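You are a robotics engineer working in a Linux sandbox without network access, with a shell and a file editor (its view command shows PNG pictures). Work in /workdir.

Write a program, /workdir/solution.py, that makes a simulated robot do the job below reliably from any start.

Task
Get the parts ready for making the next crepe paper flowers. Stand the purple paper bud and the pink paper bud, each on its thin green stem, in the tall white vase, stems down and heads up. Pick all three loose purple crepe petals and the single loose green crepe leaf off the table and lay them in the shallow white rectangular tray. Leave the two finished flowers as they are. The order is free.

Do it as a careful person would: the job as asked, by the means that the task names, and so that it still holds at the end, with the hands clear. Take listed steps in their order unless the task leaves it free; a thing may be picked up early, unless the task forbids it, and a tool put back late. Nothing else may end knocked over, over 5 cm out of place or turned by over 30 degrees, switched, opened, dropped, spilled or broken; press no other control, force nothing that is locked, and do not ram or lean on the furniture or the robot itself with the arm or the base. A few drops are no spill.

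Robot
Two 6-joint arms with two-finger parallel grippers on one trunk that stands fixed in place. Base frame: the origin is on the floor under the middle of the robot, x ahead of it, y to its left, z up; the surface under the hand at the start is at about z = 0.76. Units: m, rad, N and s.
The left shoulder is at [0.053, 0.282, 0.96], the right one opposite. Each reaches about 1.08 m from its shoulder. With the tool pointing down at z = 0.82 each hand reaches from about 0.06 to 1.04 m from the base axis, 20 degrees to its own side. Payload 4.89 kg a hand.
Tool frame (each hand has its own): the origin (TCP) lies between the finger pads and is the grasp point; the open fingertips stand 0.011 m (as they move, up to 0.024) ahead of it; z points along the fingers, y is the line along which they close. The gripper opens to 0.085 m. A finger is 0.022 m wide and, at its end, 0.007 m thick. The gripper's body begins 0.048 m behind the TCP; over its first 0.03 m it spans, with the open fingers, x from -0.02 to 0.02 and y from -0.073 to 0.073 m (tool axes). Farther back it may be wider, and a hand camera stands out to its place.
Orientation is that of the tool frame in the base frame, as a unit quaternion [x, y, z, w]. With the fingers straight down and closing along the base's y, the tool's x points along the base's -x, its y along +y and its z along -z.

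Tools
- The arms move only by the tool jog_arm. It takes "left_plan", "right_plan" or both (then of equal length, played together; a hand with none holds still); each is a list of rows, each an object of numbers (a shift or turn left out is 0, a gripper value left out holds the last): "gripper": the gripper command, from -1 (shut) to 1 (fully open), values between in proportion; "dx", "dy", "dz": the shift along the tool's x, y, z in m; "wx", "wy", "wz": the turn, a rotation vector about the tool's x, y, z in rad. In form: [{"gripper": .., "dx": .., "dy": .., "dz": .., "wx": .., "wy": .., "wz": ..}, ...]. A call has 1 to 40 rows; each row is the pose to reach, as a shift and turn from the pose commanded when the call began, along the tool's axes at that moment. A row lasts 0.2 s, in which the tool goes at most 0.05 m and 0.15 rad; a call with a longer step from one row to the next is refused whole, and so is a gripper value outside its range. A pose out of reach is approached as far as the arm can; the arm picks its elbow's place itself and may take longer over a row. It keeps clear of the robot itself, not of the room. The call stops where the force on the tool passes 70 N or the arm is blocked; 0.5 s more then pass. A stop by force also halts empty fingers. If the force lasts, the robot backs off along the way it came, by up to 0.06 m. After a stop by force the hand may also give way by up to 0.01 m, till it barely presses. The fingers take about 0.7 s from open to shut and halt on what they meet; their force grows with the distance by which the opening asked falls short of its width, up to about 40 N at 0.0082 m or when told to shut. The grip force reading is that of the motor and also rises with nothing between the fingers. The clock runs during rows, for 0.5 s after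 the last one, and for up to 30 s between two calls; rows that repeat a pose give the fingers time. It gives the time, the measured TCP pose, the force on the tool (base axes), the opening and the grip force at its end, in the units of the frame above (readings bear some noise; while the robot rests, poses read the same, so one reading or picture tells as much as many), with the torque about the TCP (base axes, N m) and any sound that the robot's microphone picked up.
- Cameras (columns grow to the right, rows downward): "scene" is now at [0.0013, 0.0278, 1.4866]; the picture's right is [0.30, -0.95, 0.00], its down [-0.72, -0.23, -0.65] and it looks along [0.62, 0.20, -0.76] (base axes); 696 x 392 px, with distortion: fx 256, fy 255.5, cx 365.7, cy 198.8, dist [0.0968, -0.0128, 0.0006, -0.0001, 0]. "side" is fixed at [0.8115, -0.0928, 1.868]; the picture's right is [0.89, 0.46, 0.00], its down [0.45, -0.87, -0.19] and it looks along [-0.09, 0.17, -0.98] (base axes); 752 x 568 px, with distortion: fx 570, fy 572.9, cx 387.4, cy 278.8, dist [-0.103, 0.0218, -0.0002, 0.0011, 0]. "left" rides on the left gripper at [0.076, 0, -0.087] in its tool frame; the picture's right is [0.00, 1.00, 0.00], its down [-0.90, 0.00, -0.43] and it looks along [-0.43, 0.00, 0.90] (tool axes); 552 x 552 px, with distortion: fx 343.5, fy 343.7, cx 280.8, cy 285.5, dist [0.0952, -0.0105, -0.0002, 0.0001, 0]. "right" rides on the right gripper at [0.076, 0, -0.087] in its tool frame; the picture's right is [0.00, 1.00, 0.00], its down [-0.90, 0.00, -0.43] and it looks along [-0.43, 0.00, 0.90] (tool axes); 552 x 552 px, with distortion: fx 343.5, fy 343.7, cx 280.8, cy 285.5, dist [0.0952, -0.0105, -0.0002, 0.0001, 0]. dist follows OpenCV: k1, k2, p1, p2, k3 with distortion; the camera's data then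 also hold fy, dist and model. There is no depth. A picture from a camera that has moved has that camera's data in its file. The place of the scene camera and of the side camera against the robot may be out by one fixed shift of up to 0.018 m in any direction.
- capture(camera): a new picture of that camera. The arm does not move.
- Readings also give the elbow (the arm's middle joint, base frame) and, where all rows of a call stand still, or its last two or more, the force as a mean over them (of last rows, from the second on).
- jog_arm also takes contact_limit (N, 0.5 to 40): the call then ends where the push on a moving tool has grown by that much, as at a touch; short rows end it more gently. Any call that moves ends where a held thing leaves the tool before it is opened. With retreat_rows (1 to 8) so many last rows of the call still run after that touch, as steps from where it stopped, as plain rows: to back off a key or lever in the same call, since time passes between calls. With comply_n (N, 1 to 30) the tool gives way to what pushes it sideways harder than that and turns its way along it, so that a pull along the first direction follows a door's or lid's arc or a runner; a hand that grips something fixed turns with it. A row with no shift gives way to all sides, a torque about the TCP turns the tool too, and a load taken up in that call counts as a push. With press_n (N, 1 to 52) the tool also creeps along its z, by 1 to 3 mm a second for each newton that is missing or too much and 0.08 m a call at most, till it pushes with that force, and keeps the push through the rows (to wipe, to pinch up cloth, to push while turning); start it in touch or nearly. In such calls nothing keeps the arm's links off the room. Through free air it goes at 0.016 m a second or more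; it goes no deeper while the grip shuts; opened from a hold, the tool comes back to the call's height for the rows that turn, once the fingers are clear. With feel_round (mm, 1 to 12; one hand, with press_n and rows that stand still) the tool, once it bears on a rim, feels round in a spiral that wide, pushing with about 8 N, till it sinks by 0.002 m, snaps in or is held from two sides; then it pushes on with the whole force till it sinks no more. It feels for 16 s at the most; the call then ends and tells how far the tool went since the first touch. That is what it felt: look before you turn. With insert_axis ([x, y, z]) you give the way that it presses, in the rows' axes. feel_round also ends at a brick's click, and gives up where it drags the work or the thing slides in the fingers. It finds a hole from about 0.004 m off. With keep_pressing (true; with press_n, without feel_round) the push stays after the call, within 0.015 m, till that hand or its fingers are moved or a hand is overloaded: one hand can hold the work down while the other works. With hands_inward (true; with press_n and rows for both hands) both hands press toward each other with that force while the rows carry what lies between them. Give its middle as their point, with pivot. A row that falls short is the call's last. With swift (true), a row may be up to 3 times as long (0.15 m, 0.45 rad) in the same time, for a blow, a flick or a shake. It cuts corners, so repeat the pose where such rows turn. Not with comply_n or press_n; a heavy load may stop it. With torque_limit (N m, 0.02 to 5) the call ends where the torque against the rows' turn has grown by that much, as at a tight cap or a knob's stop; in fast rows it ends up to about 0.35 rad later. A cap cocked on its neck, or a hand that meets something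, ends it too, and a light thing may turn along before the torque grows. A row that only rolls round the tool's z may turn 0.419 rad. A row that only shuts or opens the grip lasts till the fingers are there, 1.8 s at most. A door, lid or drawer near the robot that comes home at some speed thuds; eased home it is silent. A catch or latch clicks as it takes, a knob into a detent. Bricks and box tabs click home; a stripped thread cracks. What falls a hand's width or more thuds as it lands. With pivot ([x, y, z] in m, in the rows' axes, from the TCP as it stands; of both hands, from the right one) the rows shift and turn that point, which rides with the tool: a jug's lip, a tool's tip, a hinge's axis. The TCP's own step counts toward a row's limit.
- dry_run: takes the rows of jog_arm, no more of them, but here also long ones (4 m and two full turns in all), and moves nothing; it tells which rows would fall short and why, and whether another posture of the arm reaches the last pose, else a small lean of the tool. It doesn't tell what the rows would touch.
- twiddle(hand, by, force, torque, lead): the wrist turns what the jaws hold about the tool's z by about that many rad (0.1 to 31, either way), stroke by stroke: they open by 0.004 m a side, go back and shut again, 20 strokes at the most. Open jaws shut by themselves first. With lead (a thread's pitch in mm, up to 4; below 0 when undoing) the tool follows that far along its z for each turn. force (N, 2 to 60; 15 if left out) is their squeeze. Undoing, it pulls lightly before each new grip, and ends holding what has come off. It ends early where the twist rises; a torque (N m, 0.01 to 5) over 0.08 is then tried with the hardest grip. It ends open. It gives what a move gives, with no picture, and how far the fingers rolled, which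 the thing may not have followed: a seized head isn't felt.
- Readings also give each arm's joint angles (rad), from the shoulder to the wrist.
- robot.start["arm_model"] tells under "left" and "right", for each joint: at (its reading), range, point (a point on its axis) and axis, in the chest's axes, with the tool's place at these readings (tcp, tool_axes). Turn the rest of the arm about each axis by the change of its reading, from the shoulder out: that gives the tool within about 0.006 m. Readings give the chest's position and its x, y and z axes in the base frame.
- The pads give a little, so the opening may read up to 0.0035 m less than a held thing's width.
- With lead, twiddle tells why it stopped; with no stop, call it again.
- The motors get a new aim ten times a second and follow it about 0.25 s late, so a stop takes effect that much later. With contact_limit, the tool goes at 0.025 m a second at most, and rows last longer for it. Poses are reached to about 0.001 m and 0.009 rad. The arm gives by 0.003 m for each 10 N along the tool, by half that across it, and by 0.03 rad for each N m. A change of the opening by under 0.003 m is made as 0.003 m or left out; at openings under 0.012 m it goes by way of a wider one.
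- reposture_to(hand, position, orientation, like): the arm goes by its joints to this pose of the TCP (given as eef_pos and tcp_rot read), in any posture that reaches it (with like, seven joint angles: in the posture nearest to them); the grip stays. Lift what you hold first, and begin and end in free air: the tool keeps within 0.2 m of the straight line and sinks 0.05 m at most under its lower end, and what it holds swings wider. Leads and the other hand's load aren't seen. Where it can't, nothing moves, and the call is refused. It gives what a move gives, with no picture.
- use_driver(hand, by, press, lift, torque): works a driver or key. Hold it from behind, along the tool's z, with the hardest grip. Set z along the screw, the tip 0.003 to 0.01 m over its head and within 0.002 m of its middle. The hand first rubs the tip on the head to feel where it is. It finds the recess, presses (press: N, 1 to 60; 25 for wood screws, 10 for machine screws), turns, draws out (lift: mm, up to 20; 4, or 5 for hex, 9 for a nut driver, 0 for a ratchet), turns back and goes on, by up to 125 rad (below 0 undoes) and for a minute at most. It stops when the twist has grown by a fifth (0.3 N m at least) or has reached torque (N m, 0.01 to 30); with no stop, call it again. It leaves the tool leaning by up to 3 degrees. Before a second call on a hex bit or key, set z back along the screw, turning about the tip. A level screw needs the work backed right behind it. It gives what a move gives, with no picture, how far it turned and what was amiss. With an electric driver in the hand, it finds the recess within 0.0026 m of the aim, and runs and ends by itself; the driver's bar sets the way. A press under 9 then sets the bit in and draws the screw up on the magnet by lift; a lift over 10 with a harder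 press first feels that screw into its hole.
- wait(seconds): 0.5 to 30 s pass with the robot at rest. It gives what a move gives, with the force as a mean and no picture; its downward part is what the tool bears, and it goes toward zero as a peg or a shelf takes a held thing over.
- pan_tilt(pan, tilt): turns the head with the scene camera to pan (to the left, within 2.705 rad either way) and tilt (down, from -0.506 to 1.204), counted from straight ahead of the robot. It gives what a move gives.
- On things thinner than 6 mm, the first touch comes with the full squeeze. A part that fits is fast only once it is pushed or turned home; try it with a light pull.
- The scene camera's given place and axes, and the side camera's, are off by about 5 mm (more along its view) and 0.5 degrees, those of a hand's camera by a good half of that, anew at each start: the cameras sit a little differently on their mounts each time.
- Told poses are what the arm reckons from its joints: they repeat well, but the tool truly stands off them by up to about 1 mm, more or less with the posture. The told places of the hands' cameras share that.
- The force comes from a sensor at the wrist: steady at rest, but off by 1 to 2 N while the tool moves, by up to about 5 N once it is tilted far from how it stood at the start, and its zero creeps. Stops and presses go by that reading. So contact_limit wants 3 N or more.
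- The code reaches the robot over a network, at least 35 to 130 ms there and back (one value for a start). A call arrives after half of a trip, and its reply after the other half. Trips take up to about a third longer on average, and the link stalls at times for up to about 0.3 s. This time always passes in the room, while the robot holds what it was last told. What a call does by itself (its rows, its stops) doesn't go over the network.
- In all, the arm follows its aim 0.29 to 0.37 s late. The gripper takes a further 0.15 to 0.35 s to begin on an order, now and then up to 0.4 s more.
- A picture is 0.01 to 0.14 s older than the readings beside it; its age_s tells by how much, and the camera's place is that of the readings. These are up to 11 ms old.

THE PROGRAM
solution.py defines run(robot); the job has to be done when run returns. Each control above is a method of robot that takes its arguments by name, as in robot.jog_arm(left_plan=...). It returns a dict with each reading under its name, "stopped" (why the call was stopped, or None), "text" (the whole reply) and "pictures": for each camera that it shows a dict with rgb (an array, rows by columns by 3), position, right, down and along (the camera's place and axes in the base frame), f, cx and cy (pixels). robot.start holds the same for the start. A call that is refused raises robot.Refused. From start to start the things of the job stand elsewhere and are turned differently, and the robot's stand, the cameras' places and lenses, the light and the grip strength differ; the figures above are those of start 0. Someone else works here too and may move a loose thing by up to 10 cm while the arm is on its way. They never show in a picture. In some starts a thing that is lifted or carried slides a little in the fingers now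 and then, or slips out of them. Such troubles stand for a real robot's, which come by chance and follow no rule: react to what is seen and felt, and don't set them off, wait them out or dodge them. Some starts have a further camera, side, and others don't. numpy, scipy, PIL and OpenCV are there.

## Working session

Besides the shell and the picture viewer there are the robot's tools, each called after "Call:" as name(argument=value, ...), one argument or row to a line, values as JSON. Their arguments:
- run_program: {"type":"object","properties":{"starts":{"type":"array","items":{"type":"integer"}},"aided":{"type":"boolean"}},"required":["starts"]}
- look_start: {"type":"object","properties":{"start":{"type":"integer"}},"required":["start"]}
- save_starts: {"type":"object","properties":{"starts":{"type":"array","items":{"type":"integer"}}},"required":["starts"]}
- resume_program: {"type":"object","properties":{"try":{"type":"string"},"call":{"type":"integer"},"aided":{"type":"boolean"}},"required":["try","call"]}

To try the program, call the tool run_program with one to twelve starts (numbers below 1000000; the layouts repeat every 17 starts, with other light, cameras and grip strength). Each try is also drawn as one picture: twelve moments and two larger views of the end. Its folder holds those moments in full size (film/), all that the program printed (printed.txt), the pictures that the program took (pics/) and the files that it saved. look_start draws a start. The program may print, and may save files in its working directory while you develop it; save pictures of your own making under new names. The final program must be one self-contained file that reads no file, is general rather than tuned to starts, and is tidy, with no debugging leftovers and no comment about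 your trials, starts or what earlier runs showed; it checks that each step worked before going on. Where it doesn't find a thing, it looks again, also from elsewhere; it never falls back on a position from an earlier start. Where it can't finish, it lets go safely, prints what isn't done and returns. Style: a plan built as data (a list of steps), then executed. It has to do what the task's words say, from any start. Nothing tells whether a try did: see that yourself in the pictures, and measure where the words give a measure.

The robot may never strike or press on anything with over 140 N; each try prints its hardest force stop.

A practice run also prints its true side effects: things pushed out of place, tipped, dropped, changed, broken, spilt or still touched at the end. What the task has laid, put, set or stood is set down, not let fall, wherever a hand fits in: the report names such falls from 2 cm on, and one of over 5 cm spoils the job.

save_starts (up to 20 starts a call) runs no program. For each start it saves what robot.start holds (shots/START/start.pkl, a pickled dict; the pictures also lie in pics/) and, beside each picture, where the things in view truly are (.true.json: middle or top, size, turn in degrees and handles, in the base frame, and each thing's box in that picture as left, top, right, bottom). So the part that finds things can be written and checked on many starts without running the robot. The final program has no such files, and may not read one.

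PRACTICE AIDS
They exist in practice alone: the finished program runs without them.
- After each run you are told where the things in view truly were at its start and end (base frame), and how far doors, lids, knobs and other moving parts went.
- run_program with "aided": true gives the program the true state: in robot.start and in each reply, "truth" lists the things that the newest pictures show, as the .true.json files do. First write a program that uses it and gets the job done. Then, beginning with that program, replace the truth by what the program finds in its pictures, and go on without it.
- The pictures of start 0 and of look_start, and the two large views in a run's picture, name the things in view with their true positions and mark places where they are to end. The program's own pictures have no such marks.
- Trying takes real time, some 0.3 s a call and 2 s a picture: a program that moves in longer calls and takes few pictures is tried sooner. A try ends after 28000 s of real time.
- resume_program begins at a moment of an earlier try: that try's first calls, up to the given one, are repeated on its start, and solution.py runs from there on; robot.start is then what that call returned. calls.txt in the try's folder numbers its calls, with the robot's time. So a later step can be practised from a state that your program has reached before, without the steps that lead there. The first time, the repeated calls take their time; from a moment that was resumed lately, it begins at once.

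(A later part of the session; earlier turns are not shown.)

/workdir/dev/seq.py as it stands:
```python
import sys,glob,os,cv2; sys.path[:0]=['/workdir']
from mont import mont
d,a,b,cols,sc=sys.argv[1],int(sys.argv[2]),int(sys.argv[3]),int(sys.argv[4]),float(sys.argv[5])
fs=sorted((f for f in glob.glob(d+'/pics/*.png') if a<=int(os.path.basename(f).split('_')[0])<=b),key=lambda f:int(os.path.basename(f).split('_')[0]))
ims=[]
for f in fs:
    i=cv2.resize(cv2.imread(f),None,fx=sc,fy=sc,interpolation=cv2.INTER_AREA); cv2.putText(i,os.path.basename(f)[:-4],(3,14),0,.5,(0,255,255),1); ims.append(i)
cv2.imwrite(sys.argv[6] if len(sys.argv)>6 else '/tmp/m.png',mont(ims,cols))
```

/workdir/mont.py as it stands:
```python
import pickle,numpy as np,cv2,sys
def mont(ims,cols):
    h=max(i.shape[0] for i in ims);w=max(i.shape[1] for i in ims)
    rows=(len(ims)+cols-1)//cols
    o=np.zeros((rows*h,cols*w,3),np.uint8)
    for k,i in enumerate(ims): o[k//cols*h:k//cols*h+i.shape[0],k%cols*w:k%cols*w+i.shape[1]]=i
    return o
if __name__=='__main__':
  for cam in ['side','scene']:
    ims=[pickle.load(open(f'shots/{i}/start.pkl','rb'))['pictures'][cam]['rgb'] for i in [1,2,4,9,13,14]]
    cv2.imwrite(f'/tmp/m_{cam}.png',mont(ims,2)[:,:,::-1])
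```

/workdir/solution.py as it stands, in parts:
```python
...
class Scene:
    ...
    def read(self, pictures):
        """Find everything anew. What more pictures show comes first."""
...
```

View /tmp/m.png

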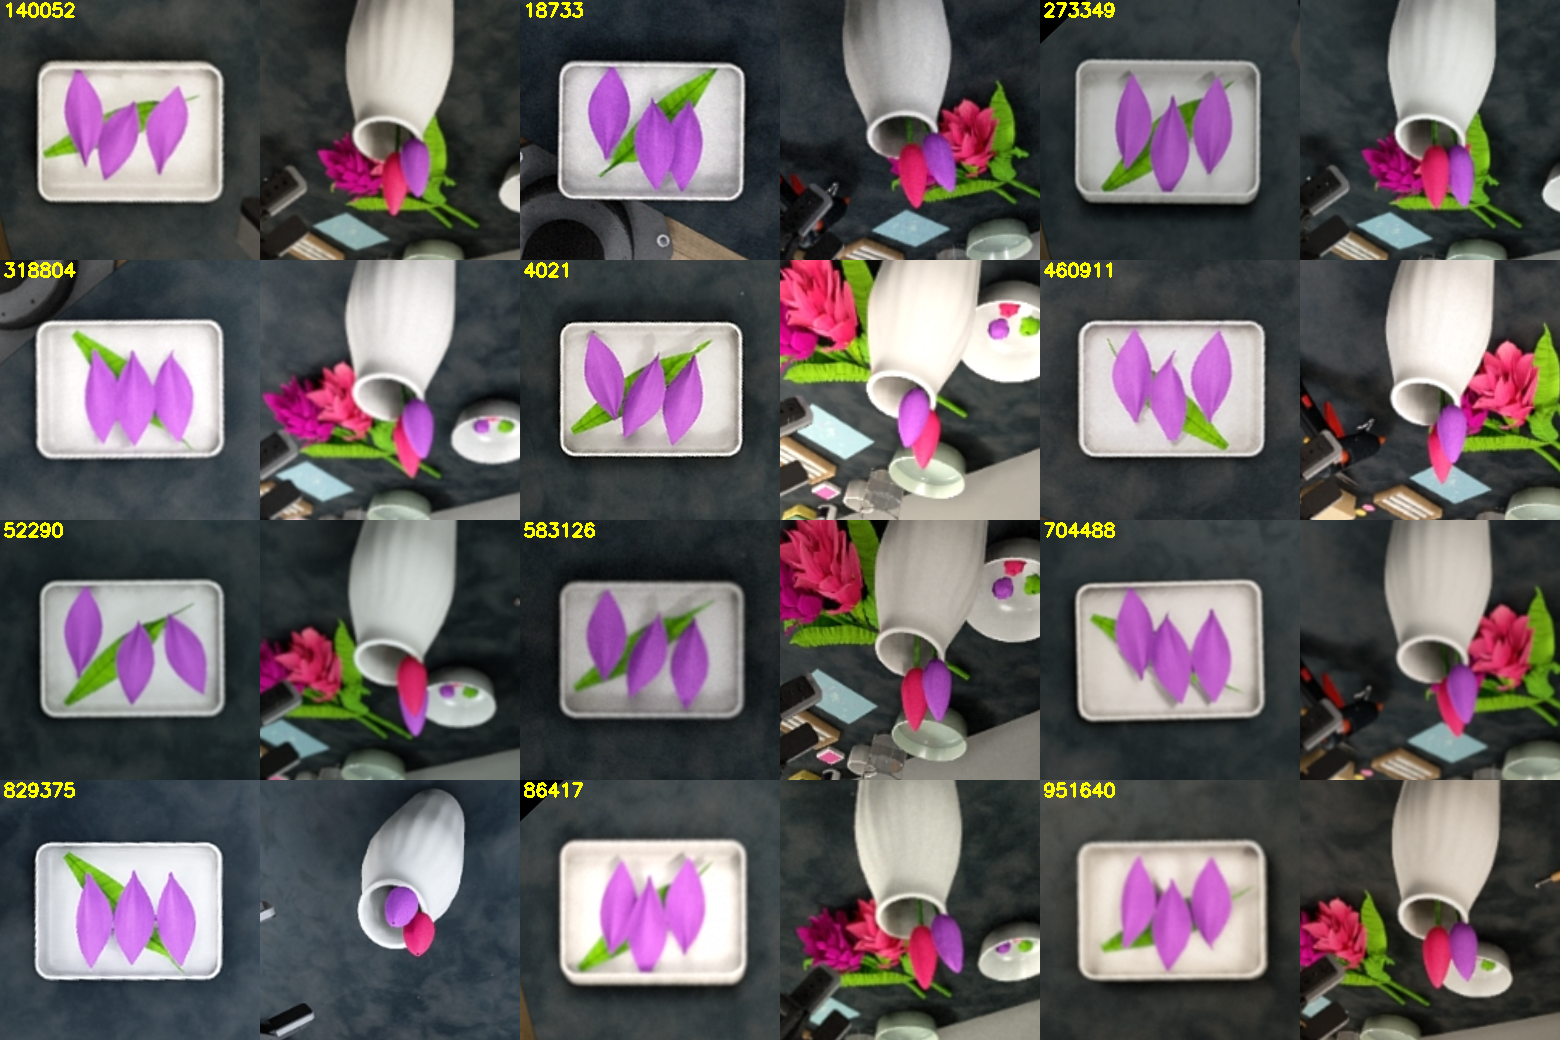

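```bash
cd /workdir && python - <<'EOF'
import ast,re,collections
s=open('solution.py').read(); t=ast.parse(s)
uses=collections.Counter(re.findall(r'[A-Za-z_]\w*',s))
defs=[n.name for n in ast.walk(t) if isinstance(n,(ast.FunctionDef,ast.ClassDef))]
defs+=[x.id for n in t.body if isinstance(n,ast.Assign) for tg in n.targets for x in ast.walk(tg) if isinstance(x,ast.Name)]
defs+=[(a.asname or a.name) for n in t.body if isinstance(n,(ast.Import,ast.ImportFrom)) for a in n.names]
print('unused:',[d for d in defs if uses[d]<2 and not d.startswith('__')])
print([l.strip() for l in s.splitlines() if re.search(r'open\(|truth|imwrite|pickle|trial|TODO|debug|print\(',l,re.I)])
EOF
sed -n '/^    def check_vase/,$p' solution.py | tail -n 95
python dev/seq.py runs/041_start18733 48 112 7 0.4 /tmp/a.png; python dev/seq.py runs/041_start704488 48 175 7 0.4 /tmp/b.png; python -c "
import cv2,numpy as np
cv2.imwrite('/tmp/m.png',np.vstack([cv2.imread('/tmp/a.png'),cv2.imread('/tmp/b.png')]))"
```

```text
unused: ['run']
['print(f"{kind}: {trouble}")', 'print(f"{step.thing}: {trouble}")', 'print(f"{hand} hand: {trouble}")', 'print(trouble)', 'print(f"Not done: {step.action.replace(\'_\', \' \')}: {step.thing}")', 'print("The petals and the leaf lie in the tray, and both buds stand in the vase.")']
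    def check_vase(self, kind):
        self.scene.read_heads([self.rig.see(hand) for hand in HANDS], [kind, *self.scene.heads])
        if kind not in self.scene.heads:
            raise Failed(f"the head of the {kind} is not to be seen over the vase")

    # Trying, and getting clear after a failure

    def attempt(self, step):
        for _ in range(TRIES_PER_STEP):
            try:
                getattr(self, step.action)(step.thing)
                return True
            except (Failed, self.rig.robot.Refused) as trouble:
                print(f"{step.thing}: {trouble}")
                if isinstance(trouble, Missing):
                    break
                self.surveyed = False
                self.get_clear()
        return False

    def get_clear(self):
        """Set down whatever the hands still hold, and bring them up and away."""
        for action in (self.draw_back, self.put_back, self.rig.park):
            for hand in sorted(HANDS, key=lambda hand: self.rig.loads[hand] is not None):
                try:
                    action(hand)
                except (Failed, self.rig.robot.Refused) as trouble:
                    print(f"{hand} hand: {trouble}")

    def draw_back(self, hand):
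        rig, load = self.rig, self.rig.loads[hand]
        if load and load.kind in BUDS and not self.holds_stem(hand):
            rig.loads[hand] = load = None
        if load is None and rig.opening(hand) < 2.5 * HEAD_RADIUS:
            rig.set_jaws(hand, rig.opening(hand) + 0.009)
        tool = rig.pose(hand)
        if tool[2, 3] < TABLE + APPROACH or (load is None and rig.room_in_passing(hand, tool[None])[0] < 0.01):
            self.lift(hand)
        if load and load.kind in PAPERS and self.piece_swung(hand, rig.see(hand)) is None:
            rig.set_jaws(hand, OFF_TIP)
            rig.loads[hand] = None

    def put_back(self, hand):
        """Lay a load on a bare part of the table."""
        rig, load = self.rig, self.rig.loads[hand]
        if load is None:
            return
        rig.park(OTHER[hand])
        middle = np.array([0.64, 0.1 * SIDE[hand], TABLE])
        clutter = Clutter(rig.look_down(hand, middle[None], 0.56), self.scene.tray)
        choices = grid(steps(0.12, 0.04), steps(0.24, 0.04), compass(8))
        spots, axes = middle + level(choices), heading(choices[:, 2])
        if load.kind in PAPERS:
            poses = pose(spots + (FINGER_REACH + 0.003) * UP, axes, -UP)
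        else:
            poses = holding(load.grip, Bud(spots - axes * BUD_LENGTH / 2 + HEAD_RADIUS * UP, axes), -UP)
        room = rig.room_to_approach(hand, poses, WIDE, clutter)
        k = cheapest(3 * span(choices) + 0.2 * rig.twist(hand, poses), room, 0.015)
        if k is None:
            raise Failed(f"there is no bare place for the {load.kind}")
        rig.travel(hand, backed_off(poses[k], APPROACH))
        self.set_down(hand, poses[k], OFF_TIP)

    def left_to_do(self, failed):
        """The steps that do not hold, by a fresh look at the whole table."""
        try:
            self.survey()
        except (Failed, self.rig.robot.Refused) as trouble:
            print(trouble)
            return failed
        counts = Counter(failed) | Counter({step: len(self.scene.loose[step.thing]) for step in PLAN})
        return list(counts.elements())


def run(robot):
    job, to_do = Job(robot), PLAN
    for step in PREPARATION:
        job.attempt(step)
    for _ in range(ROUNDS):
        to_do = job.left_to_do([step for step in to_do if not job.attempt(step)])
        if not to_do:
            break
    job.get_clear()
    for step in to_do:
        print(f"Not done: {step.action.replace('_', ' ')}: {step.thing}")
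    if not to_do:
        print("The petals and the leaf lie in the tray, and both buds stand in the vase.")
```

View /tmp/m.png

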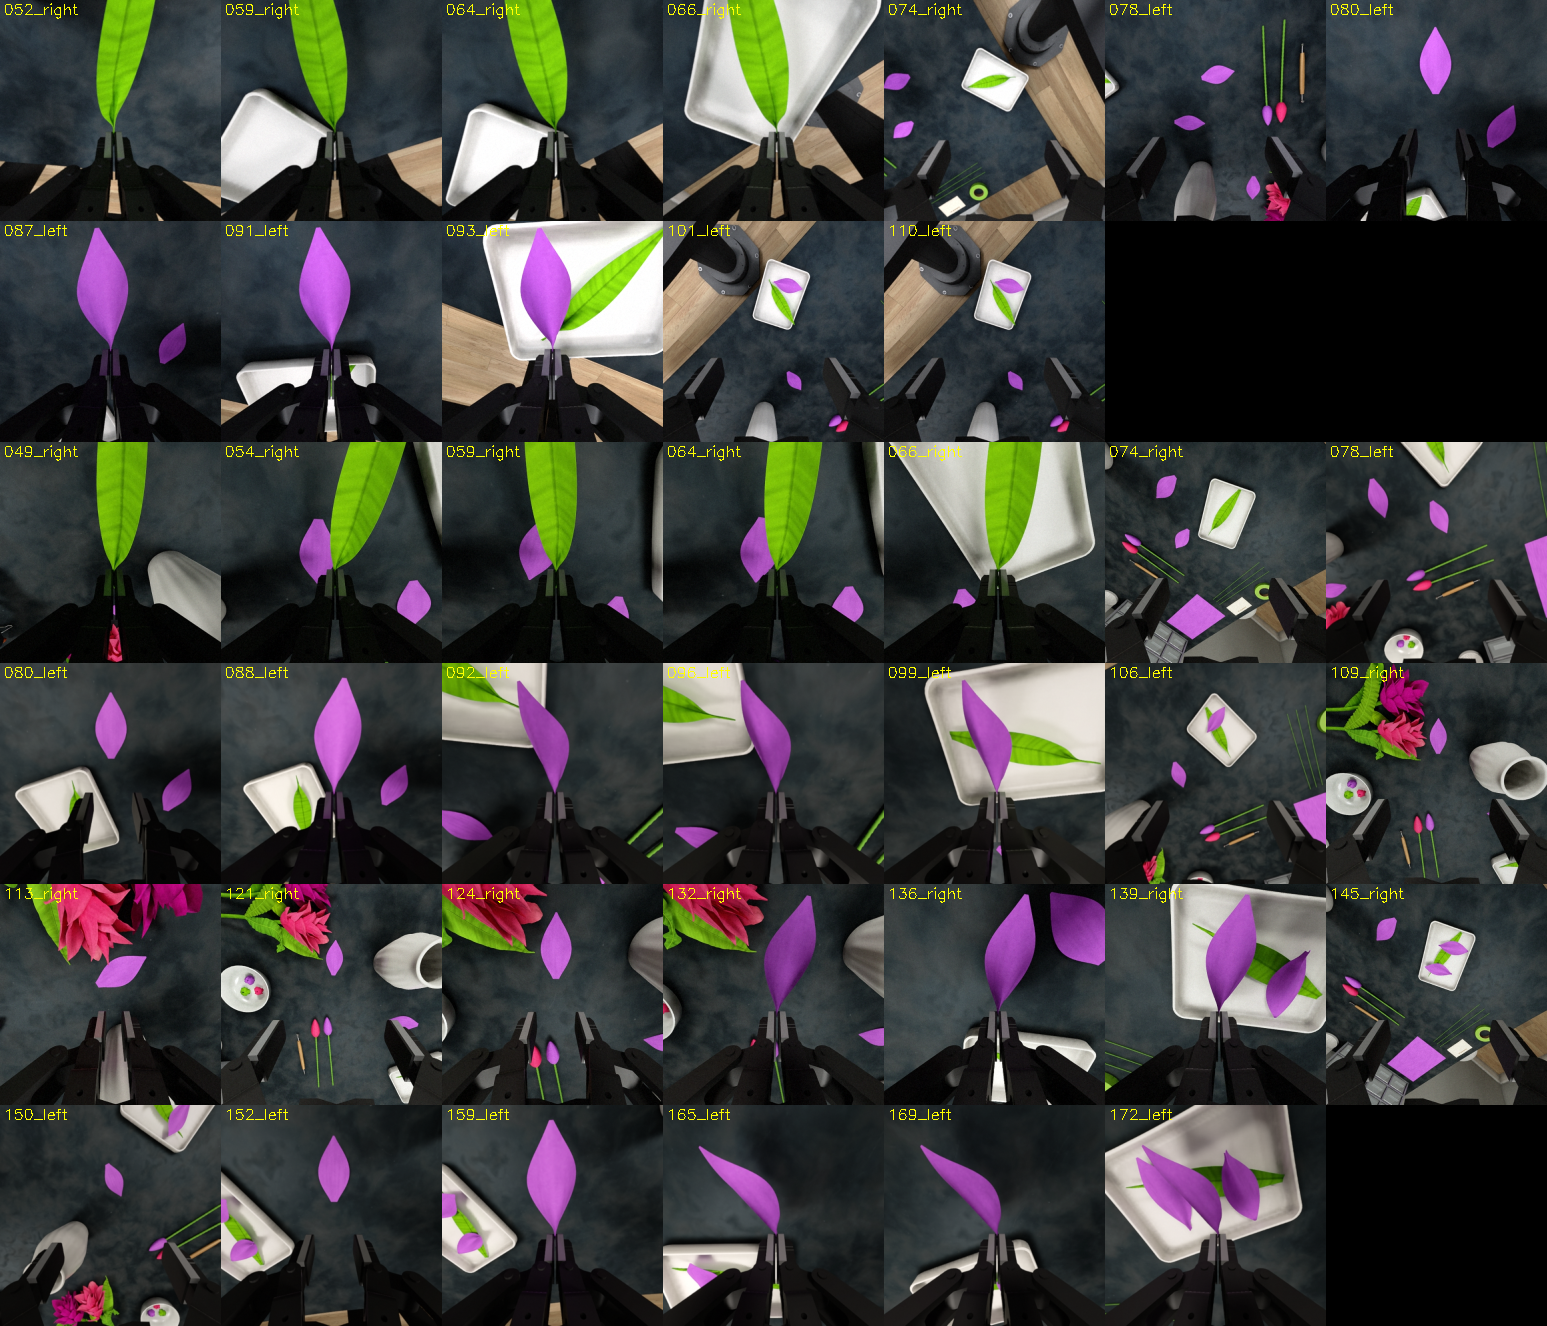

